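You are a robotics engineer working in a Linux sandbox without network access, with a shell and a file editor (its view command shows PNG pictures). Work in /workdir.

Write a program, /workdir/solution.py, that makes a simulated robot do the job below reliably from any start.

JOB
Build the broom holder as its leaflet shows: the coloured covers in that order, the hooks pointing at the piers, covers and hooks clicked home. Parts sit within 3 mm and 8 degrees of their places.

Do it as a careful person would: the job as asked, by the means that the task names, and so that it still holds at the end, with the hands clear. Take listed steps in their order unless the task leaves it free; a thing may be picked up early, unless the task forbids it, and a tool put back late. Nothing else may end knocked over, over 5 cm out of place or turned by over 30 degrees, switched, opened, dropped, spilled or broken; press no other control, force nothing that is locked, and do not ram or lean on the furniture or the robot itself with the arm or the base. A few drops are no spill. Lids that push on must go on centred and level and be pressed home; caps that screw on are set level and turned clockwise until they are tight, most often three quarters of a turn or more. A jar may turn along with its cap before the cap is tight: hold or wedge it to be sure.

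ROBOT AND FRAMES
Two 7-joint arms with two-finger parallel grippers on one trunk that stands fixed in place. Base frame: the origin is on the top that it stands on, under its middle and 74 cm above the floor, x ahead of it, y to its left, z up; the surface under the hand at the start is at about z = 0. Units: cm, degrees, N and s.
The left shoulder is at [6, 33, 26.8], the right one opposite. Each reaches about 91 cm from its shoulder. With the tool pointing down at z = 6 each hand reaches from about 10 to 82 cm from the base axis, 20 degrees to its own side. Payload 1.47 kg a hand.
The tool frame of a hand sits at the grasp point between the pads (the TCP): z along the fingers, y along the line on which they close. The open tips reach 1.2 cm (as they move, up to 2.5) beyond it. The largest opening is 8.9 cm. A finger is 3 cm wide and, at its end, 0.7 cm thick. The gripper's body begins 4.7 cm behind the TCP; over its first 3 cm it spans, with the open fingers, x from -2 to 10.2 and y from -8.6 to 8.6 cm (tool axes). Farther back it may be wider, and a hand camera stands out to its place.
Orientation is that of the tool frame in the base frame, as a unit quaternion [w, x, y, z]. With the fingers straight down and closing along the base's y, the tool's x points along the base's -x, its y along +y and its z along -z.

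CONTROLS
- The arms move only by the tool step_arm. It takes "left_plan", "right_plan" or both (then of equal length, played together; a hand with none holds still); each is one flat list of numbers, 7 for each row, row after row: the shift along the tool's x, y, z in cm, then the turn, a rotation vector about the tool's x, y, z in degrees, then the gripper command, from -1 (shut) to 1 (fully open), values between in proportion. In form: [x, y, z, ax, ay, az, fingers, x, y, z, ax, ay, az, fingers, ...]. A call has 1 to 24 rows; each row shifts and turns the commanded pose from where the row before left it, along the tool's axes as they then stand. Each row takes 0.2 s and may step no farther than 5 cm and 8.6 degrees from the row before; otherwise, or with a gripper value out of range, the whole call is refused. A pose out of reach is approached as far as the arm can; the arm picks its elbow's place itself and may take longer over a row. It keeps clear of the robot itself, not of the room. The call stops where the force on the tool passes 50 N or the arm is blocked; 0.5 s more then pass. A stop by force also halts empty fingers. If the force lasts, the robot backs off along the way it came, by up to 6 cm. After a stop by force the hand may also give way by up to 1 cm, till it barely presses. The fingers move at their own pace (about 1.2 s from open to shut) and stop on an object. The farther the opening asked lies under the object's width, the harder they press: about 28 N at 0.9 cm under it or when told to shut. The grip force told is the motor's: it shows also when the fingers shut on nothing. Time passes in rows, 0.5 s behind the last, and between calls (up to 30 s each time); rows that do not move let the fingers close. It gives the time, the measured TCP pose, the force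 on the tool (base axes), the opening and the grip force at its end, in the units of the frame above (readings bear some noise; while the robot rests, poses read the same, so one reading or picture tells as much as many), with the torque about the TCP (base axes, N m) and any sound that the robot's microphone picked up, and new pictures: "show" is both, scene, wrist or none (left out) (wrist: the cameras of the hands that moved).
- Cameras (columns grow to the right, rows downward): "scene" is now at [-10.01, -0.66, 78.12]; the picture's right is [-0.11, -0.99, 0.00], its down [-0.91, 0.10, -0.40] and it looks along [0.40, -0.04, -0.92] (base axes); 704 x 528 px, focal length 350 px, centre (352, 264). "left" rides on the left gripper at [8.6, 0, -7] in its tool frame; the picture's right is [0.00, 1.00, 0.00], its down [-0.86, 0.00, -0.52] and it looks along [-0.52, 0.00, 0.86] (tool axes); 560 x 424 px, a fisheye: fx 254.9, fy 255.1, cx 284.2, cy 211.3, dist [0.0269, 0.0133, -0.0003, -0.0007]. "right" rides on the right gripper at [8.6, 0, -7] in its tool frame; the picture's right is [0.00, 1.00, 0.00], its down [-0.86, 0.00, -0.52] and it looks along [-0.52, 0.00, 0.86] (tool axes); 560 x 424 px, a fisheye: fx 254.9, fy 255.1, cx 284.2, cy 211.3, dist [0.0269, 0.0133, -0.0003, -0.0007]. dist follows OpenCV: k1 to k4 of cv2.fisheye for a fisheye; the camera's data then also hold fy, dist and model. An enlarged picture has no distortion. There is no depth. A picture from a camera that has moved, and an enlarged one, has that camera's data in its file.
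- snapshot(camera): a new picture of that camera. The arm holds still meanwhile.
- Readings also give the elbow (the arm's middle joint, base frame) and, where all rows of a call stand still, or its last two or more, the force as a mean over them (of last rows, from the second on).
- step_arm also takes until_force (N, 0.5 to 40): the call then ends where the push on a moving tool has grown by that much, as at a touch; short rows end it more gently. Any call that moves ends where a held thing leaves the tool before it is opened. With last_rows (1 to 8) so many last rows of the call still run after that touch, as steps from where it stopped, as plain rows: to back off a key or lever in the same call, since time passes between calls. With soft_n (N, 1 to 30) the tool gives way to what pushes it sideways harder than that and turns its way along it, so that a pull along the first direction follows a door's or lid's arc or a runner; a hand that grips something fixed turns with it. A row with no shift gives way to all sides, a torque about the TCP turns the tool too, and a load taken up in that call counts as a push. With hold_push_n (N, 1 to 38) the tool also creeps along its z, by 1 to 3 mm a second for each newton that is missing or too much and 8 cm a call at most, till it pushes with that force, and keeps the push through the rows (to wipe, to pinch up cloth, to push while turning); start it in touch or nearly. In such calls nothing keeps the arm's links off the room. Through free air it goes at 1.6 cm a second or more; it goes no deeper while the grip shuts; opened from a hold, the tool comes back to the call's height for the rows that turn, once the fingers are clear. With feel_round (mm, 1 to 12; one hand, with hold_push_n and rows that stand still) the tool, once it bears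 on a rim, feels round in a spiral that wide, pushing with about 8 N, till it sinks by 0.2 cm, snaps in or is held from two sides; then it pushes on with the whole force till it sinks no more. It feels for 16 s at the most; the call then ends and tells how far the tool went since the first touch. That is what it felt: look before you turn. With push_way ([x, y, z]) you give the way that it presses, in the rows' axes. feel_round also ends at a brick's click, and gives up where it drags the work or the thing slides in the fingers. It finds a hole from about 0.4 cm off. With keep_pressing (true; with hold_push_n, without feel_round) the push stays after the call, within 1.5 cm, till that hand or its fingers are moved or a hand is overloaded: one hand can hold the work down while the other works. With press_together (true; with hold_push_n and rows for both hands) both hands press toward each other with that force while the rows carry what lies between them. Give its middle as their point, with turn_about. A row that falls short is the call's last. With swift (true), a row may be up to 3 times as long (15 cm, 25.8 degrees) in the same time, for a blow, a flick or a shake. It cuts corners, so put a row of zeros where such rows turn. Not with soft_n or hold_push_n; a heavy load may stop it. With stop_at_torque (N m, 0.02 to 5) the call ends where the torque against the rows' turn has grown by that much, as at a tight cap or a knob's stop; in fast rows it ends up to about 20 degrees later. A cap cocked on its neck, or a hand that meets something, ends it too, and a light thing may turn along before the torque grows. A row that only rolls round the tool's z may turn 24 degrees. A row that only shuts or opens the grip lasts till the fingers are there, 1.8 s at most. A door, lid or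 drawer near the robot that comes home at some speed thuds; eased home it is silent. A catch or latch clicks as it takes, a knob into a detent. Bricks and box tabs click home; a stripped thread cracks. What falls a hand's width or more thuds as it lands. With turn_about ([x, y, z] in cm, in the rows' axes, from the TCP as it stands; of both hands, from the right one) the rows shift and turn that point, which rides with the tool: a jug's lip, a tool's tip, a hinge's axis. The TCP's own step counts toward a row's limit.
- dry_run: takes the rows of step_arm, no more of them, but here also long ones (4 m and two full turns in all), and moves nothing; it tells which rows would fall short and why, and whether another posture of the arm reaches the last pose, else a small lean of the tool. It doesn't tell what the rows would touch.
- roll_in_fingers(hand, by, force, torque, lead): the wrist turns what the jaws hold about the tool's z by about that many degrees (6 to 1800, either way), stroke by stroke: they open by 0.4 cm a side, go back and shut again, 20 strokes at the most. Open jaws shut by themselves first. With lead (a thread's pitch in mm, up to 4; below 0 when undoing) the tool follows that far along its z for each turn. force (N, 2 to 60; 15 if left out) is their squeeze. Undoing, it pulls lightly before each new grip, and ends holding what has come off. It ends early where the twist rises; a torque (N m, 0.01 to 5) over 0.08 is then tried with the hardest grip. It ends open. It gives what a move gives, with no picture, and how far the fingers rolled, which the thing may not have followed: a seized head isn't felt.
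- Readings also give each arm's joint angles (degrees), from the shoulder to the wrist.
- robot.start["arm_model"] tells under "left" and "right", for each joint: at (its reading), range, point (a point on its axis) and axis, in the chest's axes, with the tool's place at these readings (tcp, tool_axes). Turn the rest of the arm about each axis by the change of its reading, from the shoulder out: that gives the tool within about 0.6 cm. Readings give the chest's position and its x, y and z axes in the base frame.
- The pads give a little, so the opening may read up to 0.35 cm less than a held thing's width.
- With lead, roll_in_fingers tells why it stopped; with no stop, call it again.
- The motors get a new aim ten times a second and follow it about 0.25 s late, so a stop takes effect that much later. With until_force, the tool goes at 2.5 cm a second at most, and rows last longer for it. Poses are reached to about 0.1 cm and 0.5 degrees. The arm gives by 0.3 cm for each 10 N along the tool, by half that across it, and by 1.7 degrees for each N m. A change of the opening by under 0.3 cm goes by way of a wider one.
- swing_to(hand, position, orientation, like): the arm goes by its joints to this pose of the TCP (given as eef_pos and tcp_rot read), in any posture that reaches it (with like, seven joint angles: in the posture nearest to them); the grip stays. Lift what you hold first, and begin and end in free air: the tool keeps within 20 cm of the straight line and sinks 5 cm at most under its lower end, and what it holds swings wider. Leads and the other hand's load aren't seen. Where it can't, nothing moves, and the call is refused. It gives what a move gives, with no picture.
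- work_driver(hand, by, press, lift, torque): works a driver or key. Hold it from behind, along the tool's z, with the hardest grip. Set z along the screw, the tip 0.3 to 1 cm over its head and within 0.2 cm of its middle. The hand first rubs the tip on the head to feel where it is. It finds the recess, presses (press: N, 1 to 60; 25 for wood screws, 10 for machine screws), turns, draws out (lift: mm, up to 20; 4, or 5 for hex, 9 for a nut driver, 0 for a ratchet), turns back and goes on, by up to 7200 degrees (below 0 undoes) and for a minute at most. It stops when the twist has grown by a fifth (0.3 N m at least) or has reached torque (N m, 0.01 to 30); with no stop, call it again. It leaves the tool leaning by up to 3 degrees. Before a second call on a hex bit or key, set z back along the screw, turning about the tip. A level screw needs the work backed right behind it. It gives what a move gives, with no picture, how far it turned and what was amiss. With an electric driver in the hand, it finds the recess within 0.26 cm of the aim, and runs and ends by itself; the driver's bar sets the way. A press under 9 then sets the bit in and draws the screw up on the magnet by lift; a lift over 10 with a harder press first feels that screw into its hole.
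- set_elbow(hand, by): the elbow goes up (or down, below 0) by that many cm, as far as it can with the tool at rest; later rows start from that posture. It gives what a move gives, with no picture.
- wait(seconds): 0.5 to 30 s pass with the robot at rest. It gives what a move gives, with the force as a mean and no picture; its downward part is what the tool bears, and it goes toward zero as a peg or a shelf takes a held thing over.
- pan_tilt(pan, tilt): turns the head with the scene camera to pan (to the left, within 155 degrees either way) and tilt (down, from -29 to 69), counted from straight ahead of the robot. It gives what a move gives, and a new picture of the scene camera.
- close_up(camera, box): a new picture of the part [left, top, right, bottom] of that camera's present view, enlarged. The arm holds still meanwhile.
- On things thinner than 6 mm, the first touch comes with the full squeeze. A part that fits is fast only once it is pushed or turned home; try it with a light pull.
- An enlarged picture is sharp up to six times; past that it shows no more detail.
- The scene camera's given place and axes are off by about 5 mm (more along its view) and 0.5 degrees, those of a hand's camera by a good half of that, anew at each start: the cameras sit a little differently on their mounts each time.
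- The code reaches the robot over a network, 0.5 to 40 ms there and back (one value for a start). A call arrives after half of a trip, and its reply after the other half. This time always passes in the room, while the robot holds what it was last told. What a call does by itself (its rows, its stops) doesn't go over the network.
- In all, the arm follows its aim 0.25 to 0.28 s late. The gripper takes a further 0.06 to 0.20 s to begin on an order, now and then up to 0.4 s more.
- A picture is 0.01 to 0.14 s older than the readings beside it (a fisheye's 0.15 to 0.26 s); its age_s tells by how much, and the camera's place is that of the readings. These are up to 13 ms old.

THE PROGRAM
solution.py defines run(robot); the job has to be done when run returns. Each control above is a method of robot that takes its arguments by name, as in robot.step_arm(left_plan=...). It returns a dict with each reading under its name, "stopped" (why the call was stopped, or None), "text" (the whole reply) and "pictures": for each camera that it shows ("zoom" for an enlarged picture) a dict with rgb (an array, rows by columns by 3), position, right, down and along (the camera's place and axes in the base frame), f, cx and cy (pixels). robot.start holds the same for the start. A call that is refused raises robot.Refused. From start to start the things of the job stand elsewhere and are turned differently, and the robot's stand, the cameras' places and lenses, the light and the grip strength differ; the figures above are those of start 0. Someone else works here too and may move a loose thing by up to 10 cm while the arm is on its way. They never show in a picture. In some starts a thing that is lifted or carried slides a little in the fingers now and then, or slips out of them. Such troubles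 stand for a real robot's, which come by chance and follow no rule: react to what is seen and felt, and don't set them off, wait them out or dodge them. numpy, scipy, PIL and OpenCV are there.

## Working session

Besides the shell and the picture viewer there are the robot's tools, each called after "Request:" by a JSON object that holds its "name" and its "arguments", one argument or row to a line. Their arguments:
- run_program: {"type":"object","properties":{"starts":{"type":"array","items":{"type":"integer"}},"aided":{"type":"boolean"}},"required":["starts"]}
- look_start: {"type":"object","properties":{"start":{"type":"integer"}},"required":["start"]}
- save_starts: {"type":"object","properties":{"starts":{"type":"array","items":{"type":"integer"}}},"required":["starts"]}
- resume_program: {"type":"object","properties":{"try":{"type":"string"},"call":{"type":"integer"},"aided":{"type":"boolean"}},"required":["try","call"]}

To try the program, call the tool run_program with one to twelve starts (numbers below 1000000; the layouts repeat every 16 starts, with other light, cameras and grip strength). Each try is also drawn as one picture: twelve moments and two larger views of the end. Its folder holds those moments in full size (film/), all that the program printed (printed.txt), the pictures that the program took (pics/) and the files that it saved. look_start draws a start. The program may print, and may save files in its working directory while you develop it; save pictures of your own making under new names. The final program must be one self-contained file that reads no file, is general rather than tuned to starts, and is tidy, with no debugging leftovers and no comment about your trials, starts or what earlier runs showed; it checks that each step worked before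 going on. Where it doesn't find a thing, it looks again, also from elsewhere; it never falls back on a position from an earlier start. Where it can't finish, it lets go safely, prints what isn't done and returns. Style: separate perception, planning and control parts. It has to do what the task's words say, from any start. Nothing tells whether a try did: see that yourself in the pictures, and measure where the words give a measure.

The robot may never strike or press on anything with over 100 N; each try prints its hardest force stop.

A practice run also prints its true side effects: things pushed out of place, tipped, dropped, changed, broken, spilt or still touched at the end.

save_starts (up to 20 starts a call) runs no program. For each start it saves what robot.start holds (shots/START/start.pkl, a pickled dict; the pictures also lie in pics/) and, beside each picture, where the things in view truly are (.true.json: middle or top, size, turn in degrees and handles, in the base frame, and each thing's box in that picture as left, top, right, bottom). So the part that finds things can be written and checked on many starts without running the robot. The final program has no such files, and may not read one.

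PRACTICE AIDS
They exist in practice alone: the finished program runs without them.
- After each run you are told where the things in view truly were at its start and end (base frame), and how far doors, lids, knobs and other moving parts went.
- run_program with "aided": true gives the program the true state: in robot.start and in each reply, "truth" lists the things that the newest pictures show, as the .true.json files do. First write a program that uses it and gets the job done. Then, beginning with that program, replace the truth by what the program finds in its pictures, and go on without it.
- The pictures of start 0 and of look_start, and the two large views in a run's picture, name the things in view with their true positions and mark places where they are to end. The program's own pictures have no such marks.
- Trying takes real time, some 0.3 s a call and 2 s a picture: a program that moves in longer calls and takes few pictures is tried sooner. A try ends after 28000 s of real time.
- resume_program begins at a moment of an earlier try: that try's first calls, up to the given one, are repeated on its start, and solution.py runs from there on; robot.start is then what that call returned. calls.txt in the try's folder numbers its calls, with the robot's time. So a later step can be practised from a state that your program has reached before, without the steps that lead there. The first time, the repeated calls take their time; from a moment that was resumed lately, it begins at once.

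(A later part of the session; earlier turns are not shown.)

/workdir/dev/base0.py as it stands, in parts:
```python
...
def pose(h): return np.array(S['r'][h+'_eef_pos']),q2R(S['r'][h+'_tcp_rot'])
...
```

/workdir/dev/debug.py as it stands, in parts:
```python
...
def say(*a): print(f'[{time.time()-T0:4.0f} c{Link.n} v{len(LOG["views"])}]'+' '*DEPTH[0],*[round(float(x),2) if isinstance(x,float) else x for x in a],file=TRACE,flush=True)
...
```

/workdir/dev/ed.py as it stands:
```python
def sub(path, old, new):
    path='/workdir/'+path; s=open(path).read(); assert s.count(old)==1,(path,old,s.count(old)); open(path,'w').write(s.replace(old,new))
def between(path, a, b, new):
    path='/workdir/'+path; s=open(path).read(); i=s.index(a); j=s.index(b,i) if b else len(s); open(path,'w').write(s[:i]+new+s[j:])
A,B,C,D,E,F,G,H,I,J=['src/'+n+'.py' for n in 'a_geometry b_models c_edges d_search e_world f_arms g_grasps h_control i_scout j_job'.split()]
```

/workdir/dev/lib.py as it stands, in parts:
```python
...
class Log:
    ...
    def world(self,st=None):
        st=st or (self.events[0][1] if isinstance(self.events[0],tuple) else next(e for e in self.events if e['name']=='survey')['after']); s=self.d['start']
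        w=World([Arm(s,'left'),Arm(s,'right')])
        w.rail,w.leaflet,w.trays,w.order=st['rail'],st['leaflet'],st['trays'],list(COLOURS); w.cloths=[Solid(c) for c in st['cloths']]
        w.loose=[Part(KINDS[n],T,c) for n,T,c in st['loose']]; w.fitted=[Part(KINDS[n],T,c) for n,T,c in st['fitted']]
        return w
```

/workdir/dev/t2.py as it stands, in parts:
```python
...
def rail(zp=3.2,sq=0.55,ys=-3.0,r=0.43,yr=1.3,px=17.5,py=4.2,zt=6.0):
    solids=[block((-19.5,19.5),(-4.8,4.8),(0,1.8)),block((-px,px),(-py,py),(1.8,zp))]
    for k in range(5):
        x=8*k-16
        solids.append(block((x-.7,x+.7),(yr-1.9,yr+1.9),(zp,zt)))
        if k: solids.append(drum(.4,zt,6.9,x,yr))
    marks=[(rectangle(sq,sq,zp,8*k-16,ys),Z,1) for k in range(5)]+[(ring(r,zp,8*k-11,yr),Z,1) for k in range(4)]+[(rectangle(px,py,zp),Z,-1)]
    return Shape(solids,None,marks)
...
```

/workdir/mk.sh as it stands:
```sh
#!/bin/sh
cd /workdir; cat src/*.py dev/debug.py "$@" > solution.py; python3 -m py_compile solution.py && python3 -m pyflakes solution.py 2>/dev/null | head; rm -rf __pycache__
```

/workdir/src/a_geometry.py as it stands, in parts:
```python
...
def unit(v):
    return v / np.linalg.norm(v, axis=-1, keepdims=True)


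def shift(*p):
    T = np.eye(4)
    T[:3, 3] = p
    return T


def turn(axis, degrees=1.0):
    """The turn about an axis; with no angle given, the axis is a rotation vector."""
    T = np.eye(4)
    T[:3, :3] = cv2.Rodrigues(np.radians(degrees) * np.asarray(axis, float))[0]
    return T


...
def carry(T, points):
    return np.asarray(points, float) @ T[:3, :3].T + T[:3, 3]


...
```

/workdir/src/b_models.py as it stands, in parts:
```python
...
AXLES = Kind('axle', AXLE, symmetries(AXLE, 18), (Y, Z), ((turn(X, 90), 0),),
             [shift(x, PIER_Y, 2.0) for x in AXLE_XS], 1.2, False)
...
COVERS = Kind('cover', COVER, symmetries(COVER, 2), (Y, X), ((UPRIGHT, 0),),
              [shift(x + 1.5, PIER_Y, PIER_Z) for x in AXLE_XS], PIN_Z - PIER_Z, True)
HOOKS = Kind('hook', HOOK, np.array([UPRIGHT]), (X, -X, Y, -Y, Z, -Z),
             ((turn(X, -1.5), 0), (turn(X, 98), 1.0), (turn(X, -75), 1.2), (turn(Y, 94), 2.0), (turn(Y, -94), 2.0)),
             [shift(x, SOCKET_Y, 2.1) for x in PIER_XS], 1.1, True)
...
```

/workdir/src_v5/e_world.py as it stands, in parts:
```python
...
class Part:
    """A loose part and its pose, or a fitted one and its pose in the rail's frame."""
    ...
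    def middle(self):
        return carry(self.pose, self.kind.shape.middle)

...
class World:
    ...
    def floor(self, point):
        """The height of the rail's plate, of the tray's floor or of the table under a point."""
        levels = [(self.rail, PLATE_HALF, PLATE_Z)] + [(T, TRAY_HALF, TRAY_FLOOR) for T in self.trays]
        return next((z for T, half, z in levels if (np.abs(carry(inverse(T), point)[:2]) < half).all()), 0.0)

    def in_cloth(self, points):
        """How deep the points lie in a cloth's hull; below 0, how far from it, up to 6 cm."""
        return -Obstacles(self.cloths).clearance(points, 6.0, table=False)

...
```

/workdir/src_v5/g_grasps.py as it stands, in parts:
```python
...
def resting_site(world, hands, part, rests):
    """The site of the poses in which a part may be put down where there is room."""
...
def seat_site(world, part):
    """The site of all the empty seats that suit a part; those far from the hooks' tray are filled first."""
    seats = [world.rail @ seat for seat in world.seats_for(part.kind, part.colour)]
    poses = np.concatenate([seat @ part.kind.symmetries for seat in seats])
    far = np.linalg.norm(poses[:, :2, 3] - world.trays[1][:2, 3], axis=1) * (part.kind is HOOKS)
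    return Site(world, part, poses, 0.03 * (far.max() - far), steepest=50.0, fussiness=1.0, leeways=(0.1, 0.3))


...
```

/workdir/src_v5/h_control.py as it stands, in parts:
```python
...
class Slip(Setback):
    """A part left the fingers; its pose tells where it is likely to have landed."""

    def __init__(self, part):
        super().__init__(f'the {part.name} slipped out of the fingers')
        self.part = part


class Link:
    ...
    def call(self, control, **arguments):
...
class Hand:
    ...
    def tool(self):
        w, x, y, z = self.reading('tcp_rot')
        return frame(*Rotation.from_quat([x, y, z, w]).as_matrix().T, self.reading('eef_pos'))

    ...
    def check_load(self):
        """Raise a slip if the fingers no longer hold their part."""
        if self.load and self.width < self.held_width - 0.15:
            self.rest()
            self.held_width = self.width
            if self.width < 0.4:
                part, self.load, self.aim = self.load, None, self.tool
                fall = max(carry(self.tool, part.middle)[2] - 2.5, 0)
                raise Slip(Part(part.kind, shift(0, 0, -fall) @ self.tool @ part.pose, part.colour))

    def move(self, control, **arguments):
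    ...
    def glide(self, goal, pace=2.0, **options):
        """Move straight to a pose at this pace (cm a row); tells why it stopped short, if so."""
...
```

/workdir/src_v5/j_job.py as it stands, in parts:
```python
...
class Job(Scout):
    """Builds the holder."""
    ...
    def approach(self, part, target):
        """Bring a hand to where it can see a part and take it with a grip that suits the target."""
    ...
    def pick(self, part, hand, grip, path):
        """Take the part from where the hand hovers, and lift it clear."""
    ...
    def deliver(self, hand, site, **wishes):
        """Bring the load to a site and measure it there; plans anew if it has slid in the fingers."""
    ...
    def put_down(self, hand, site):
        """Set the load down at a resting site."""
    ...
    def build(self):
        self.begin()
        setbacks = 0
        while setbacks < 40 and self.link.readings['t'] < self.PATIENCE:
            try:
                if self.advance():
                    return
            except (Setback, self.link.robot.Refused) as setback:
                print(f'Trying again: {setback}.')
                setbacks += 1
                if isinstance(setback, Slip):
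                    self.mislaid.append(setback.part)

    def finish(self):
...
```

View /workdir/pics/a.png

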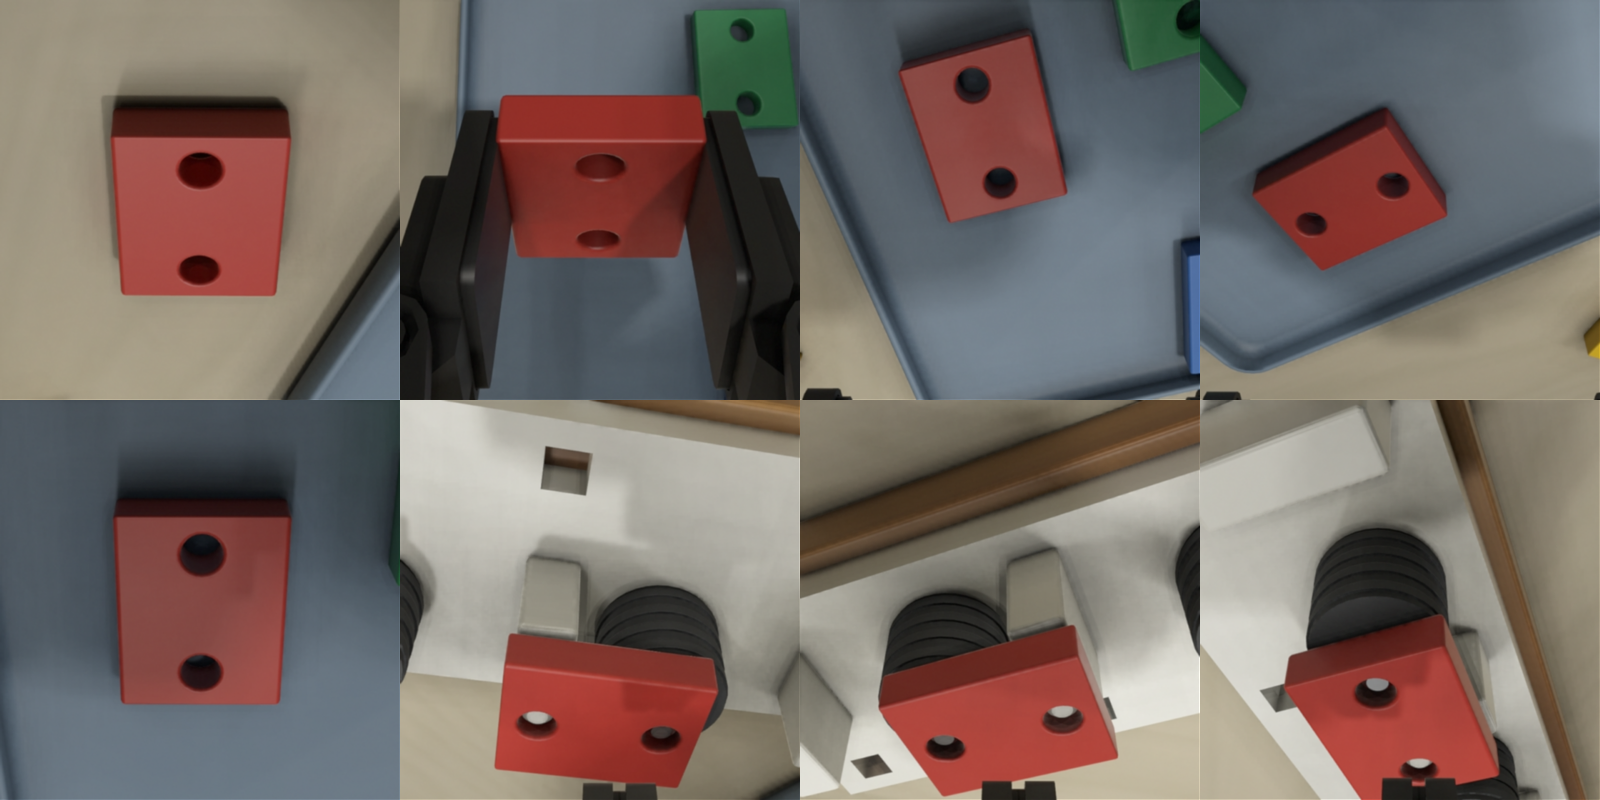

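```bash
cd /workdir && python3 - <<'EOF'
exec(open('/workdir/dev/ed.py').read())
sub(H,'''    """A part left the fingers; its pose tells where it is likely to have landed."""''','''    """A part left the fingers; its pose tells where."""''')
sub(H,'''                fall = max(carry(self.tool, part.middle)[2] - 2.5, 0)
                raise Slip(Part(part.kind, shift(0, 0, -fall) @ self.tool @ part.pose, part.colour))
''','''                raise Slip(Part(part.kind, self.tool @ part.pose, part.colour))
''')
sub(J,'''                    self.mislaid.append(setback.part)
''','''                    self.mislaid.append(self.world.fallen(setback.part))
''')
sub(E,'''    def in_cloth(self, points):''','''    def fallen(self, part):
        """The part about where it lands if it falls straight down."""
        return Part(part.kind, shift(0, 0, self.floor(part.middle) + 1.8 - part.middle[2]) @ part.pose, part.colour)

    def in_cloth(self, points):''')
EOF
cat > dev/exp14.py <<'EOF'
# fault injection: drop axles over tray / table, really flip a cover
LIMIT[:]=[1600,4000]
DONE=Counter()
def let_slip(hand):
    say('INJECT drop',hand.load.name,hand.tool[:3,3])
    for c in (2*(hand.width+1.5)/8.9-1,-1): hand.link.call('step_arm',**{hand.name+'_plan':[0,0,0,0,0,0,c]})
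    hand.at_rest=False; hand.check_load()
_ins=Job.insert
def insert(self,hand):
    k=hand.load.kind; DONE[k.name]+=1
    if k is AXLES and DONE['axle'] in (1,4):
        move=shift(*(unit((self.world.rail[:3,3]-hand.aim[:3,3])*[1,1,0])*(3 if DONE['axle']==1 else 14)))
        hand.glide(move@hand.aim@turn(Y,-25),4.0); let_slip(hand)
    if k is HOOKS and DONE['hook']==2:
        self.deliver(hand,seat_site(self.world,hand.load)); hand.glide(shift(*self.world.rail[:3,1]*1.0)@hand.aim); let_slip(hand)
    return _ins(self,hand)
Job.insert=insert
_fetch=Job.fetch
def fetch(self,kind):
    w=self.world; DONE['f'+kind.name]+=1
    if kind is COVERS and DONE['fcover']==1:
        S=COVERS.symmetries; COVERS.symmetries=S[:2]
        try:
            for part in [p for p in w.loose if p.kind is COVERS]:
                if part.pose[2,2]<0: part.pose=part.pose@S[2]
                site=resting_site(w,self.hands,part,((turn(X,116),0),(turn(Y,116),0)))
                plan=self.approach(part,site)
                if plan:
                    say('INJECT flip',part.name); self.pick(part,*plan); return self.put_down(plan[0],site)
            say('INJECT no flip plan')
        finally: COVERS.symmetries=S
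    return _fetch(self,kind)
Job.fetch=fetch
EOF
./mk.sh dev/exp14.py
```

```text
(no output)
```

Request:
{"name": "run_program", "arguments": {
  "starts": [248,249],
  "aided": true
}}

```text
start 248: the program ran to its end; ended at 1587 s after 955 calls; force stops 0; side effects: none; picture: runs/035_start248/film.png
truly, at the start (base frame, cm): holder rail middle [38.4, 0.3, 3.5], turned -91.0 degrees; steel axle middle [27.6, 41.1, 2.9], turned -91.0 degrees; rubber roller middle [49.9, 17.6, 1.4], turned 88.0 degrees; steel axle middle [27.5, 36.7, 2.9], turned -91.0 degrees; rubber roller middle [39.1, 29.4, 1.8], turned -111.0 degrees; steel axle middle [27.4, 32.3, 2.9], turned -91.0 degrees; rubber roller middle [50.4, 7.2, 1.4], turned 135.0 degrees; steel axle middle [27.3, 27.9, 2.9], turned -91.0 degrees; rubber roller middle [19.7, 17.0, 1.4], turned 75.0 degrees; red cover middle [54.4, -34.0, 0.6], turned -179.0 degrees; yellow cover middle [47.7, -24.9, 1.0], turned 106.0 degrees; green cover middle [42.6, -37.5, 1.0], turned -9.0 degrees; blue cover middle [40.3, -27.3, 1.0], turned -90.0 degrees; cloth hook middle [21.7, -26.6, 2.3], turned -157.0 degrees; cloth hook middle [28.1, -31.5, 2.8], turned -90.0 degrees; cloth hook middle [27.7, -46.5, 1.0], turned 3.0 degrees
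truly, at the end (base frame, cm): holder rail middle [38.5, 0.3, 3.5], turned -91.0 degrees; steel axle middle [39.8, -4.8, 4.5], turned 113.0 degrees; rubber roller middle [39.6, -12.8, 4.6], turned 75.0 degrees; steel axle middle [40.1, 11.3, 4.5], turned 162.0 degrees; rubber roller middle [40.2, 11.3, 4.6], turned -168.0 degrees; steel axle middle [40.0, 3.2, 4.5], turned -161.0 degrees; rubber roller middle [39.8, -4.8, 4.6], turned 69.0 degrees; steel axle middle [39.6, -12.8, 4.5], turned -174.0 degrees; rubber roller middle [40.0, 3.2, 4.6], turned 20.0 degrees; red cover middle [40.1, 9.8, 6.6], turned -91.0 degrees; yellow cover middle [39.9, 1.8, 6.6], turned 89.0 degrees; green cover middle [39.8, -6.2, 6.6], turned 89.0 degrees; blue cover middle [39.6, -14.2, 6.6], turned -91.0 degrees; cloth hook middle [35.7, -7.7, 4.4], turned -91.0 degrees; cloth hook middle [36.0, 8.3, 4.4], turned -91.0 degrees; cloth hook middle [35.5, -15.7, 4.4], turned -91.0 degrees
Trying again: the axle slipped out of the fingers.
Trying again: the axle slipped out of the fingers.
Trying again: the axle was not gripped.
Trying again: the axle was not gripped.
Trying again: the roller was not where it had been.
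Trying again: the roller slipped out of the fingers.
Trying again: the hook slipped out of the fingers.

start 249: the program ran to its end; ended at 3022 s after 1569 calls; force stops 0; side effects: none; picture: runs/035_start249/film.png
truly, at the start (base frame, cm): holder rail middle [33.9, 6.4, 3.5], turned -81.0 degrees; steel axle middle [23.3, 46.9, 2.9], turned -91.0 degrees; rubber roller middle [20.9, 14.6, 1.4], turned 164.0 degrees; steel axle middle [23.3, 42.5, 2.9], turned -91.0 degrees; rubber roller middle [5.8, 22.8, 1.4], turned 125.0 degrees; steel axle middle [23.2, 38.1, 2.9], turned -91.0 degrees; rubber roller middle [22.1, 23.3, 1.4], turned -90.0 degrees; steel axle middle [23.1, 33.7, 2.9], turned -91.0 degrees; rubber roller middle [37.3, 45.6, 1.8], turned 71.0 degrees; red cover middle [42.3, -30.7, 1.0], turned -90.0 degrees; yellow cover middle [43.4, -19.2, 1.0], turned 12.0 degrees; green cover middle [35.3, -30.7, 1.0], turned -90.0 degrees; blue cover middle [32.5, -23.5, 1.0], turned -145.0 degrees; cloth hook middle [20.6, -20.0, 2.7], turned -124.0 degrees; cloth hook middle [15.7, -26.8, 0.7], turned 47.0 degrees; cloth hook middle [24.5, -39.8, 2.3], turned 64.0 degrees
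truly, at the end (base frame, cm): holder rail middle [34.2, 4.3, 3.5], turned -82.0 degrees; steel axle middle [29.5, 41.3, 0.8], turned -80.0 degrees; rubber roller middle [20.9, 14.6, 1.4], turned 164.0 degrees; steel axle middle [33.9, 15.5, 4.5], turned -152.0 degrees; rubber roller middle [5.8, 22.8, 1.4], turned 125.0 degrees; rubber roller middle [22.2, 20.7, 1.4], turned -95.0 degrees; steel axle middle [28.4, -10.7, 0.4], turned 58.0 degrees; rubber roller middle [32.2, 39.6, 1.8], turned 81.0 degrees; red cover middle [42.3, -30.7, 1.0], turned -90.0 degrees; yellow cover middle [43.4, -19.2, 1.0], turned 12.0 degrees; green cover middle [35.3, -30.7, 1.0], turned -90.0 degrees; blue cover middle [32.5, -23.5, 1.0], turned -145.0 degrees; cloth hook middle [20.6, -20.0, 2.7], turned -124.0 degrees; cloth hook middle [15.7, -26.8, 0.7], turned 47.0 degrees; cloth hook middle [24.5, -39.8, 2.3], turned 64.0 degrees; cloth hook middle [26.0, -28.2, 2.2], turned -2.0 degrees
Trying again: the axle slipped out of the fingers.
Trying again: the axle slipped out of the fingers.
Trying again: the axle was not gripped.
Trying again: the axle slipped out of the fingers.
Trying again: the axle was not where it had been.
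Trying again: the axle lay too tight to be gripped.
Trying again: the axle lay too tight to be gripped.
Trying again: the axle was not gripped.
Trying again: the axle was not where it had been.
Trying again: the axle was not where it had been.
Trying again: the axle was not gripped.
Trying again: the axle slipped out of the fingers.
Trying again: the axle was not gripped.
Trying again: the axle was not gripped.
Trying again: the axle was not where it had been.
Trying again: the axle was not gripped.
Trying again: the axle was not where it had been.
Trying again: the axle lay too tight to be gripped.
Trying again: the axle was not gripped.
Trying again: the axle was not gripped.
Trying again: the axle was not gripped.
Trying again: the axle was not gripped.
Trying again: the axle was not gripped.
Trying again: the axle was not gripped.
Trying again: the axle lay too tight to be gripped.
Trying again: the axle lay too tight to be gripped.
Trying again: the axle was not where it had been.
Trying again: the axle lay too tight to be gripped.
Trying again: the axle was not gripped.
Trying again: the axle was not where it had been.
Trying again: the axle lay too tight to be gripped.
Trying again: the axle was not gripped.
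Trying again: the axle was not gripped.
Trying again: the axle was not gripped.
Trying again: the axle lay too tight to be gripped.
Trying again: the axle was not gripped.
Trying again: the axle was not where it had been.
Trying again: the axle lay too tight to be gripped.
Trying again: the axle was not gripped.
Trying again: the axle was not gripped.
Not done: 2 of the axles are not fitted.
Not done: 4 of the rollers are not fitted.
Not done: 4 of the covers are not fitted.
Not done: 5 of the hooks are not fitted.
```

```bash
cd /workdir; F='REFUSED'; grep -v "$F" runs/035_start249/trace.txt | sed -n '/survey#0 ->/,$p' | cut -c1-190 | head -150
```

```text
[ 272 c132 v40] survey#0 -> rail [33.86  6.35  0.  ] -81.3 ['red', 'yellow', 'green', 'blue'] {'axle': 4, 'roller': 4, 'cover': 4, 'hook': 5}
[ 272 c132 v40] fetch#6 axle
[ 280 c136 v40]  approach#7 axle@[23.3 46.9  2.8]  -> left grip(w0.8 c0.53) at[23.54 47.1   5.08] tilt15
[ 280 c136 v40]  pick#8 axle@[23.3 46.9  2.8] left grip(w0.8 c0.53) at[23.54 47.1   5.08] tilt15
[ 282 c138 v41]   confirm#9 left axle@[23.3 46.9  2.8] -> d[0.01 0.03 0.19] share 0.91
[ 289 c142 v41] INJECT drop axle [24.16 44.19 14.48]
[ 293 c145 v41] look_for#10 axle@[23.3 43.5  2.2]
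[ 310 c157 v45]  inspect#11 [23.26 43.46  2.2 ] steel -> [] best 0.47
[ 310 c157 v45] survey#12 
[ 406 c209 v61]  inspect#13 [33.75 49.    1.94] steel -> axle@[33.9 48.9  0.8][-0.01] best 0.76
[ 406 c209 v61] survey#12 -> rail [33.84  6.39 -0.  ] -81.2 ['red', 'yellow', 'green', 'blue'] {'axle': 4, 'roller': 4, 'cover': 4, 'hook': 5}
[ 406 c209 v61] fetch#14 axle
[ 412 c213 v61]  approach#15 axle@[23.3 42.6  2.8]  -> left grip(w0.8 c0.52) at[23.86 42.33  5.13] tilt30
[ 412 c213 v61]  pick#16 axle@[23.3 42.6  2.8] left grip(w0.8 c0.52) at[23.86 42.33  5.13] tilt30
[ 414 c215 v62]   confirm#17 left axle@[23.3 42.6  2.8] -> d[ 0.   -0.03  0.02] share 0.80
[ 421 c218 v62] insert#18 left
[ 424 c220 v62]  bring#19 left  -> T[33.54 17.48  2.  ]
[ 427 c222 v63]  sight_load#20 left -> d[ 0.    0.01  0.    0.23  0.01 -0.  ] share 0.57/0.57 n1 w0.8 tilt30 TRUE [-0.03 -0.01  0.04] [0.8, 0.8, 4.9]
[ 428 c223 v64]  sight_rail#21 left -> d[0.03 0.01 0.05] share 0.63
[ 432 c225 v64]      touch step_arm 4.0 [33.64 16.91  6.65] F [-0.4, 0.1, 0.3]
[ 432 c225 v64]  push#22 left T[33.64 16.96  6.65] False -> 0.00
[ 436 c229 v65]  sits_home#23  axle@[-11.    1.4   4.4] -> True d[ 0.   -0.01 -0.03  0.42 -0.01 -0.02] share 0.87
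[ 436 c229 v65] fetch#24 axle
[ 438 c231 v65]  approach#25 axle@[23.2 38.1  2.8]  -> left grip(w0.8 c0.52) at[23.64 37.74  5.13] tilt30
[ 438 c231 v65]  pick#26 axle@[23.2 38.1  2.8] left grip(w0.8 c0.52) at[23.64 37.74  5.13] tilt30
[ 440 c233 v66]   confirm#27 left axle@[23.2 38.1  2.8] -> d[ 0.05 -0.    0.01] share 0.83
[ 447 c236 v66] insert#28 left
[ 448 c238 v66]  bring#29 left  -> T[34.79  9.58  2.  ]
[ 450 c240 v67]  sight_load#30 left -> d[-0.    0.01 -0.    0.1   0.   -0.  ] share 0.69/0.69 n1 w0.8 tilt30 TRUE [-0.    0.01  0.01] [0.8, 0.8, 4.9]
[ 451 c241 v68]  sight_rail#31 left -> d[-0.02 -0.03 -0.1 ] share 0.73
[ 454 c243 v68]      touch step_arm 4.0 [34.88  8.87  6.81] F [-0.2, -0.7, -0.2]
[ 454 c243 v68]  push#32 left T[34.87  8.91  6.8 ] False -> 0.01
[ 458 c247 v69]  sits_home#33  axle@[-3.   1.4  4.4] -> True d[ 0.   -0.   -0.04  0.03  0.    0.01] share 0.88
[ 458 c247 v69] fetch#34 axle
[ 460 c249 v69]  approach#35 axle@[23.1 33.7  2.8]  -> left grip(w0.8 c0.52) at[23.57 33.3   5.13] tilt30
[ 460 c249 v69]  pick#36 axle@[23.1 33.7  2.8] left grip(w0.8 c0.52) at[23.57 33.3   5.13] tilt30
[ 462 c251 v70]   confirm#37 left axle@[23.1 33.7  2.8] -> d[ 0.04  0.04 -0.01] share 0.81
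[ 470 c255 v70] INJECT drop axle [28.57 20.11 14.62]
[ 472 c258 v70] look_for#38 axle@[28.9 19.9  5. ]
[ 490 c270 v74]  inspect#39 [28.85 19.9   5.  ] steel -> [] best 0.41
[ 490 c270 v74] survey#40 
[ 587 c321 v90]  inspect#41 [33.75 48.75  2.01] steel -> axle@[34.  48.8  0.8][0.02] best 0.68
[ 614 c338 v94]  inspect#42 [  3.  -25.5   2. ] steel -> [] best 0.34
[ 635 c350 v98]  inspect#43 [  1.5  -50.75   2.1 ] steel -> [] best 0.04
[ 659 c363 v102]  inspect#44 [  4.25 -43.75   2.54] steel -> [] best 0.37
[ 680 c376 v106]  inspect#45 [23.17 35.88  2.5 ] steel -> [] best 0.52
[ 698 c389 v110]  inspect#46 [23.32 44.68  2.5 ] steel -> [] best 0.52
[ 716 c402 v114]  inspect#47 [31.1  24.13  4.5 ] steel -> [] best 0.62
[ 736 c414 v118]  inspect#48 [32.01 18.2   4.5 ] steel -> [] best 0.35
[ 756 c426 v122]  inspect#49 [32.93 12.27  4.5 ] steel -> [] best 0.63
[ 776 c438 v126]  inspect#50 [33.84  6.34  4.5 ] steel -> [] best 0.56
[ 797 c450 v130]  inspect#51 [34.76  0.41  4.5 ] steel -> [] best 0.49
[ 817 c462 v134]  inspect#52 [35.67 -5.52  4.5 ] steel -> [] best 0.43
[ 837 c474 v138]  inspect#53 [ 36.59 -11.45   4.5 ] steel -> axle@[ 38.1 -10.5   3.6][-0.01] best 0.68
[ 837 c474 v138] survey#40 -> rail [33.84  6.34 -0.  ] -81.2 ['red', 'yellow', 'green', 'blue'] {'axle': 2, 'roller': 4, 'cover': 4, 'hook': 5}
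[ 837 c474 v138] fetch#54 axle
[ 837 c474 v138]  approach#55 axle@[ 38.1 -10.5   3.6]  -> 
[ 838 c474 v138]  approach#56 axle@[34.  48.8  0.8]  -> 
[ 853 c477 v138]  approach#57 axle@[ 38.1 -10.5   3.6]  -> left grip(w4.9 c1.77) at[ 38.17 -10.61   5.65] tilt12
[ 853 c477 v138]  pick#58 axle@[ 38.1 -10.5   3.6] left grip(w4.9 c1.77) at[ 38.17 -10.61   5.65] tilt12
[ 855 c479 v139]   confirm#59 left axle@[ 38.1 -10.5   3.6] -> d[-0.05  0.26  0.  ] share 0.61
[ 861 c484 v139]   pick#58 SETBACK the axle was not gripped [0.61]
[ 861 c484 v139]  fetch#54 SETBACK the axle was not gripped [0.61]
[ 861 c484 v139] look_for#60 axle@[ 38.1 -10.2   3.6]
[ 879 c496 v143]  inspect#61 [ 38.07 -10.21   3.6 ] steel -> [] best 0.67
[ 879 c496 v143] survey#62 
[ 963 c549 v159]  inspect#63 [19.5  30.75  2.  ] steel -> axle@[18.8 29.2  0.3][0.01] best 0.71
[ 963 c549 v159] survey#62 -> rail [33.93  6.36 -0.  ] -81.0 ['red', 'yellow', 'green', 'blue'] {'axle': 2, 'roller': 4, 'cover': 4, 'hook': 5}
[ 963 c549 v159] fetch#64 axle
[ 963 c549 v159]  approach#65 axle@[34.  48.8  0.8]  -> 
[ 964 c549 v159]  approach#66 axle@[18.8 29.2  0.3]  -> 
[ 965 c549 v159]  approach#67 axle@[34.  48.8  0.8]  -> 
[ 975 c552 v159]  approach#68 axle@[18.8 29.2  0.3]  -> left grip(w4.9 c2.60) at[19.07 29.55  2.8 ] tilt46
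[ 975 c552 v159]  pick#69 axle@[18.8 29.2  0.3] left grip(w4.9 c2.60) at[19.07 29.55  2.8 ] tilt46
[ 977 c554 v160]   confirm#70 left axle@[18.8 29.2  0.3] -> d[ 0.13  0.12 -0.38] share 0.81
[ 986 c559 v160]  put_down#71 left 
[ 997 c562 v160]   bring#72 left  -> T[21.62 -5.73  0.4 ]
[ 999 c564 v161]   sight_load#73 left -> d[-0.02 -0.02 -0.72 -0.19 -0.01  0.46] share 0.86/0.86 n1 w4.9 tilt30 TRUE [-0.1  -0.16  0.73] [0.8, 0.8, 4.9]
[1007 c566 v161]   bring#74 left  -> T[21.62 -5.73  0.4 ]
[1009 c568 v162]   sight_load#75 left -> d[-0.   -0.    0.02 -0.   -0.01  0.22] share 0.90/0.90 n1 w4.9 tilt30 TRUE [-0.08 -0.19  0.66] [0.8, 0.8, 4.9]
[1013 c570 v162]       touch step_arm 2.5 [19.39 -4.79  2.89] F [-0.1, -0.3, 0.1]
[1016 c572 v162] look_for#76 axle@[19.5 -4.5  0.4]
[1038 c585 v166]  inspect#77 [19.5 -4.5  0.4] steel -> axle@[19.3 -5.   0.4][0.0] best 0.85
[1038 c585 v166] fetch#78 axle
[1038 c585 v166]  approach#79 axle@[34.  48.8  0.8]  -> 
[1039 c585 v166]  approach#80 axle@[19.3 -5.   0.4]  -> 
[1040 c585 v166]  approach#81 axle@[34.  48.8  0.8]  -> 
[1054 c587 v166]  approach#82 axle@[19.3 -5.   0.4]  -> left grip(w4.9 c1.88) at[19.21 -5.17  2.56] tilt4
[1054 c587 v166]  pick#83 axle@[19.3 -5.   0.4] left grip(w4.9 c1.88) at[19.21 -5.17  2.56] tilt4
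[1056 c589 v167]   confirm#84 left axle@[19.3 -5.   0.4] -> d[-0.08 -0.11 -0.46] share 0.81
[1065 c593 v167]  put_down#85 left 
[1072 c595 v167]   bring#86 left  -> T[21.62 -5.72  0.4 ]
[1074 c597 v168]   sight_load#87 left -> d[ 0.01  0.01  0.08 -0.01 -0.1  -0.03] share 0.85/0.85 n1 w4.9 tilt0 TRUE [ 0.12  0.1  -0.09] [0.8, 0.8, 4.9]
[1077 c599 v168]       touch step_arm 2.5 [19.54 -4.55  2.6 ] F [0.4, -0.2, 0.5]
[1079 c601 v168] look_for#88 axle@[19.5 -4.5  0.4]
[1101 c614 v172]  inspect#89 [19.5 -4.5  0.4] steel -> axle@[19.4 -4.2  0.3][0.0] best 0.73
[1101 c614 v172] fetch#90 axle
[1102 c614 v172]  approach#91 axle@[34.  48.8  0.8]  -> 
[1102 c614 v172]  approach#92 axle@[19.4 -4.2  0.3]  -> 
[1103 c614 v172]  approach#93 axle@[34.  48.8  0.8]  -> 
[1117 c616 v172]  approach#94 axle@[19.4 -4.2  0.3]  -> left grip(w4.9 c2.06) at[19.8  -3.48  2.47] tilt3
[1117 c616 v172]  pick#95 axle@[19.4 -4.2  0.3] left grip(w4.9 c2.06) at[19.8  -3.48  2.47] tilt3
[1119 c618 v173]   confirm#96 left axle@[19.4 -4.2  0.3] -> d[ 0.26 -0.13 -0.1 ] share 0.97
[1127 c622 v173]  put_down#97 left 
[1136 c624 v173]   bring#98 left  -> T[21.62 -5.72  0.4 ]
[1138 c626 v174]   sight_load#99 left -> d[ 0.    0.    0.03  0.    0.02 -0.05] share 0.90/0.90 n1 w4.9 tilt15 TRUE [-0.05 -0.08  0.03] [0.8, 0.8, 4.9]
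[1141 c628 v174]       touch step_arm 2.5 [19.63 -4.25  2.64] F [0.5, -0.7, 0.7]
[1144 c630 v174] look_for#100 axle@[19.5 -4.5  0.4]
[1167 c643 v178]  inspect#101 [19.5 -4.5  0.4] steel -> axle@[19.3 -4.9  0.3][-0.02] best 0.72
[1167 c643 v178] fetch#102 axle
[1167 c643 v178]  approach#103 axle@[34.  48.8  0.8]  -> 
[1168 c643 v178]  approach#104 axle@[19.3 -4.9  0.3]  -> 
[1168 c643 v178]  approach#105 axle@[34.  48.8  0.8]  -> 
[1180 c645 v178]  approach#106 axle@[19.3 -4.9  0.3]  -> left grip(w4.9 c1.88) at[19.33 -4.9   2.49] tilt1
[1180 c645 v178]  pick#107 axle@[19.3 -4.9  0.3] left grip(w4.9 c1.88) at[19.33 -4.9   2.49] tilt1
[1183 c647 v179]   confirm#108 left axle@[19.3 -4.9  0.3] -> d[ 0.02  0.   -0.45] share 0.90
[1191 c650 v179]  put_down#109 left 
[1200 c652 v179]   bring#110 left  -> T[21.62 -5.73  0.4 ]
[1203 c654 v180]   sight_load#111 left -> d[ 0.01  0.01  0.03 -0.15 -0.32  0.32] share 0.94/0.94 n1 w4.9 tilt0 TRUE [ 0.   -0.02  0.  ] [0.8, 0.8, 4.9]
[1207 c656 v180]       touch step_arm 2.5 [19.61 -4.53  2.64] F [-0.7, 0.6, 1.0]
[1211 c658 v180] look_for#112 axle@[19.5 -4.5  0.4]
[1233 c671 v184]  inspect#113 [19.5 -4.5  0.4] steel -> axle@[19.5 -4.6  0.4][-0.0] best 0.84
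[1233 c671 v184] fetch#114 axle
[1234 c671 v184]  approach#115 axle@[34.  48.8  0.8]  -> 
[1234 c671 v184]  approach#116 axle@[19.5 -4.6  0.4]  -> 
[1235 c671 v184]  approach#117 axle@[34.  48.8  0.8]  -> 
[1247 c673 v184]  approach#118 axle@[19.5 -4.6  0.4]  -> left grip(w4.9 c1.88) at[19.46 -4.76  2.56] tilt4
[1247 c673 v184]  pick#119 axle@[19.5 -4.6  0.4] left grip(w4.9 c1.88) at[19.46 -4.76  2.56] tilt4
[1249 c675 v185]   confirm#120 left axle@[19.5 -4.6  0.4] -> d[-0.03  0.06 -0.1 ] share 0.90
[1258 c678 v185]  put_down#121 left 
[1267 c680 v185]   bring#122 left  -> T[21.62 -5.73  0.4 ]
[1270 c682 v186]   sight_load#123 left -> d[ 0.    0.01 -0.02 -0.09 -0.21  0.12] share 0.93/0.93 n1 w4.9 tilt0 TRUE [-0.02  0.01  0.  ] [0.8, 0.8, 4.9]
[1274 c684 v186]       touch step_arm 2.5 [19.51 -4.5   2.64] F [0.5, 0.3, 0.5]
[1277 c686 v186] look_for#124 axle@[19.5 -4.5  0.4]
[1299 c699 v190]  inspect#125 [19.5 -4.5  0.4] steel -> axle@[19.5 -4.5  0.4][0.0] best 0.81
[1299 c699 v190] fetch#126 axle
[1299 c699 v190]  approach#127 axle@[34.  48.8  0.8]  -> 
[1306 c703 v190]  approach#128 axle@[19.5 -4.5  0.4]  -> left grip(w0.8 c4.00) at[21.22 -5.16  3.09] tilt45
[1306 c703 v190]  pick#129 axle@[19.5 -4.5  0.4] left grip(w0.8 c4.00) at[21.22 -5.16  3.09] tilt45
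[1308 c705 v191]   confirm#130 left axle@[19.5 -4.5  0.4] -> d[ 0.17 -0.   -0.19] share 0.70
[1317 c710 v191]       STOPPED stopped in row 20 (left hand): the held thing left the tool; the commanded pose is now the measured one step_arm 25.0 [21.3  -5.19 12.33] F [-0.2, 0.1, -0.4]
[1319 c711 v191]   pick#129 SETBACK the axle slipped out of the fingers [0.7]
[1319 c711 v191]  fetch#126 SETBACK the axle slipped out of the fingers [0.7]
[1319 c711 v191] look_for#131 axle@[19.6 -4.5  1.8]
[1339 c724 v195]  inspect#132 [19.62 -4.49  1.8 ] steel -> [] best 0.03
[1339 c724 v195] survey#133 
[1415 c768 v209]    no travel right [  3.62 -45.35  16.39]
[1418 c769 v209]    no travel right [  3.62 -45.35  16.39]
[1425 c774 v210]    no travel right [  3.62 -45.35  16.39]
[1429 c777 v210]    no travel right [  3.62 -45.35  16.39]
```

```bash
cd /workdir && F='REFUSED'; grep -v "$F" runs/035_start248/trace.txt | sed -n '/INJECT drop axle/,/fetch#[0-9]* roller/p' | grep -v "sight_rail\|sits_home\|bring#" | cut -c1-180 | head -70; grep -A7 "INJECT flip\|no flip" runs/035_start248/trace.txt | cut -c1-180; grep -c . runs/035_start248/trace.txt; grep "END\|press#\|pop" runs/035_start248/trace.txt
```

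```text
[ 285 c142 v41] INJECT drop axle [28.56 38.41 14.41]
[ 286 c143 v41]     heard: thud
[ 287 c145 v41] look_for#10 axle@[27.6 37.7  2.2]
[ 305 c157 v45]  inspect#11 [27.6  37.66  2.2 ] steel -> [] best 0.55
[ 305 c157 v45] survey#12 
[ 398 c209 v61]  inspect#13 [40.75 43.5   1.57] steel -> axle@[42.6 43.4  0.7][-0.02] best 0.71
[ 398 c209 v61] survey#12 -> rail [38.37  0.3  -0.  ] -91.1 ['red', 'yellow', 'green', 'blue'] {'axle': 4, 'roller': 4, 'cover': 4, 'hook': 5}
[ 398 c209 v61] fetch#14 axle
[ 404 c212 v61]  approach#15 axle@[27.5 36.7  2.8]  -> left grip(w0.8 c0.53) at[27.74 36.82  5.08] tilt15
[ 404 c212 v61]  pick#16 axle@[27.5 36.7  2.8] left grip(w0.8 c0.53) at[27.74 36.82  5.08] tilt15
[ 406 c214 v62]   confirm#17 left axle@[27.5 36.7  2.8] -> d[-0.01 -0.08 -0.03] share 0.91
[ 412 c217 v62] insert#18 left
[ 416 c221 v63]  sight_load#20 left -> d[-0.01  0.01  0.01  0.02 -0.14  0.  ] share 0.76/0.76 n1 w0.8 tilt15 TRUE [-0.   -0.05 -0.03] [0.8, 0.8, 4.9]
[ 421 c224 v64]      touch step_arm 4.0 [39.93 11.08  6.6 ] F [-1.1, 1.0, 0.8]
[ 421 c224 v64]  push#22 left T[39.98 11.    6.61] False -> -0.01
[ 424 c228 v65] fetch#24 axle
[ 426 c230 v65]  approach#25 axle@[27.4 32.2  2.8]  -> left grip(w0.8 c0.53) at[27.68 32.21  5.08] tilt15
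[ 426 c230 v65]  pick#26 axle@[27.4 32.2  2.8] left grip(w0.8 c0.53) at[27.68 32.21  5.08] tilt15
[ 428 c232 v66]   confirm#27 left axle@[27.4 32.2  2.8] -> d[0.02 0.09 0.03] share 0.89
[ 436 c235 v66] insert#28 left
[ 440 c239 v67]  sight_load#30 left -> d[-0.01 -0.   -0.03  0.02 -0.1   0.  ] share 0.70/0.70 n1 w0.8 tilt15 TRUE [ 0.06  0.02 -0.06] [0.8, 0.8, 4.9]
[ 444 c242 v68]      touch step_arm 4.0 [39.91  3.06  6.66] F [-0.3, 0.3, 0.8]
[ 444 c242 v68]  push#32 left T[39.91  3.07  6.66] False -> -0.00
[ 448 c246 v69] fetch#34 axle
[ 451 c249 v69]  approach#35 axle@[27.3 27.9  2.8]  -> left grip(w0.8 c0.53) at[27.6  27.77  5.08] tilt15
[ 451 c249 v69]  pick#36 axle@[27.3 27.9  2.8] left grip(w0.8 c0.53) at[27.6  27.77  5.08] tilt15
[ 453 c251 v70]   confirm#37 left axle@[27.3 27.9  2.8] -> d[-0.1   0.08 -0.01] share 0.90
[ 461 c256 v70] INJECT drop axle [32.54 14.78 14.41]
[ 462 c257 v70]     heard: thud
[ 463 c259 v70] look_for#38 axle@[31.5 15.3  1.8]
[ 485 c271 v74]  inspect#39 [31.48 15.3   1.8 ] steel -> axle@[34.3 15.8  2.1][0.0] best 0.69
[ 485 c271 v74] fetch#40 axle
[ 486 c271 v74]  approach#41 axle@[42.6 43.4  0.7]  -> 
[ 486 c271 v74]  approach#42 axle@[34.3 15.8  2.1]  -> 
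[ 497 c274 v74]  approach#43 axle@[42.6 43.4  0.7]  -> left grip(w4.9 c4.08) at[42.67 42.4   3.2 ] tilt11
[ 497 c274 v74]  pick#44 axle@[42.6 43.4  0.7] left grip(w4.9 c4.08) at[42.67 42.4   3.2 ] tilt11
[ 498 c276 v75]   confirm#45 left axle@[42.6 43.4  0.7] -> d[ 0.11  0.45 -0.55] share 0.93
[ 501 c278 v75]       touch step_arm 6.0 [42.87 42.92  3.6 ] F [-0.5, -0.8, 2.3]
[ 505 c281 v75]   pick#44 SETBACK the axle was not gripped [0.93]
[ 505 c281 v75]  fetch#40 SETBACK the axle was not gripped [0.93]
[ 505 c281 v75] look_for#46 axle@[42.7 43.9  0.7]
[ 522 c293 v79]  inspect#47 [42.73 43.87  0.69] steel -> axle@[41.4 43.6  0.7][0.0] best 0.84
[ 522 c293 v79] fetch#48 axle
[ 523 c293 v79]  approach#49 axle@[41.4 43.6  0.7]  -> 
[ 523 c293 v79]  approach#50 axle@[34.3 15.8  2.1]  -> 
[ 532 c295 v79]  approach#51 axle@[41.4 43.6  0.7]  -> left grip(w4.9 c2.96) at[41.34 42.17  2.86] tilt1
[ 532 c295 v79]  pick#52 axle@[41.4 43.6  0.7] left grip(w4.9 c2.96) at[41.34 42.17  2.86] tilt1
[ 534 c297 v80]   confirm#53 left axle@[41.4 43.6  0.7] -> d[-0.02  0.09 -0.  ] share 0.94
[ 541 c300 v80]  put_down#54 left 
[ 548 c304 v81]   sight_load#56 left -> d[-0.01 -0.01  0.01 -0.04  0.12 -0.  ] share 0.94/0.94 n1 w4.9 tilt0 TRUE [ 0.11 -0.09  0.1 ] [0.8, 0.8, 4.9]
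[ 551 c306 v81]       touch step_arm 2.5 [21.8   3.09  2.33] F [-0.1, -0.4, 0.1]
[ 552 c308 v81] look_for#57 axle@[21.   4.5  0.4]
[ 571 c320 v85]  inspect#58 [21.   4.5  0.4] steel -> axle@[21.   4.4  0.4][-0.01] best 0.86
[ 571 c320 v85] fetch#59 axle
[ 572 c320 v85]  approach#60 axle@[34.3 15.8  2.1]  -> 
[ 572 c320 v85]  approach#61 axle@[21.   4.4  0.4]  -> 
[ 580 c322 v85]  approach#62 axle@[34.3 15.8  2.1]  -> left grip(w4.9 c2.96) at[32.92 15.78  4.37] tilt4
[ 580 c322 v85]  pick#63 axle@[34.3 15.8  2.1] left grip(w4.9 c2.96) at[32.92 15.78  4.37] tilt4
[ 582 c324 v86]   confirm#64 left axle@[34.3 15.8  2.1] -> d[ 0.24 -0.32 -0.29] share 0.86
[ 585 c326 v86]       touch step_arm 6.0 [33.22 15.48  5.23] F [-0.7, -0.2, 2.3]
[ 586 c327 v86]   pick#63 SETBACK the axle was not gripped [0.86]
[ 586 c327 v86]  fetch#59 SETBACK the axle was not gripped [0.86]
[ 586 c327 v86] look_for#65 axle@[34.5 15.4  2.1]
[ 603 c339 v90]  inspect#66 [34.51 15.44  2.12] steel -> axle@[36.7 13.7  3.6][0.0] best 0.77
[ 603 c339 v90] fetch#67 axle
[ 604 c339 v90]  approach#68 axle@[36.7 13.7  3.6]  -> 
[ 604 c339 v90]  approach#69 axle@[21.   4.4  0.4]  -> 
[ 613 c342 v90]  approach#70 axle@[36.7 13.7  3.6]  -> left grip(w4.9 c2.01) at[37.18 14.68  5.7 ] tilt3
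[ 613 c342 v90]  pick#71 axle@[36.7 13.7  3.6] left grip(w4.9 c2.01) at[37.18 14.68  5.7 ] tilt3
[ 615 c344 v91]   confirm#72 left axle@[36.7 13.7  3.6] -> d[ 0.05  0.01 -0.06] share 0.90
[1011 c598 v148] INJECT no flip plan
[1011 c598 v148] fetch#168 cover
[1021 c603 v148]  approach#169 yellow cover@[ 47.7 -24.9   1. ]  -> right grip(w3.8 c0.61) at[ 47.73 -24.86   3.02] tilt0
[1021 c603 v148]  pick#170 yellow cover@[ 47.7 -24.9   1. ] right grip(w3.8 c0.61) at[ 47.73 -24.86   3.02] tilt0
[1023 c605 v149]   confirm#171 right yellow cover@[ 47.7 -24.9   1. ] -> d[-0.02 -0.02 -0.12] share 0.93
[1031 c608 v149] insert#172 right
[1033 c610 v149]  bring#173 right  -> T[39.83  1.79  6.  ]
[1037 c612 v150]  sight_load#174 right -> d[ 0.    0.02 -0.04  0.48  0.03 -0.09] share 0.92/0.92 n1 w3.8 tilt0 TRUE [ 0.02 -0.06 -0.  ] [4.8, 3.8, 1.1]
386
[1626 c950 v218] END clicks 9 fitted 17 t 1587.3
```

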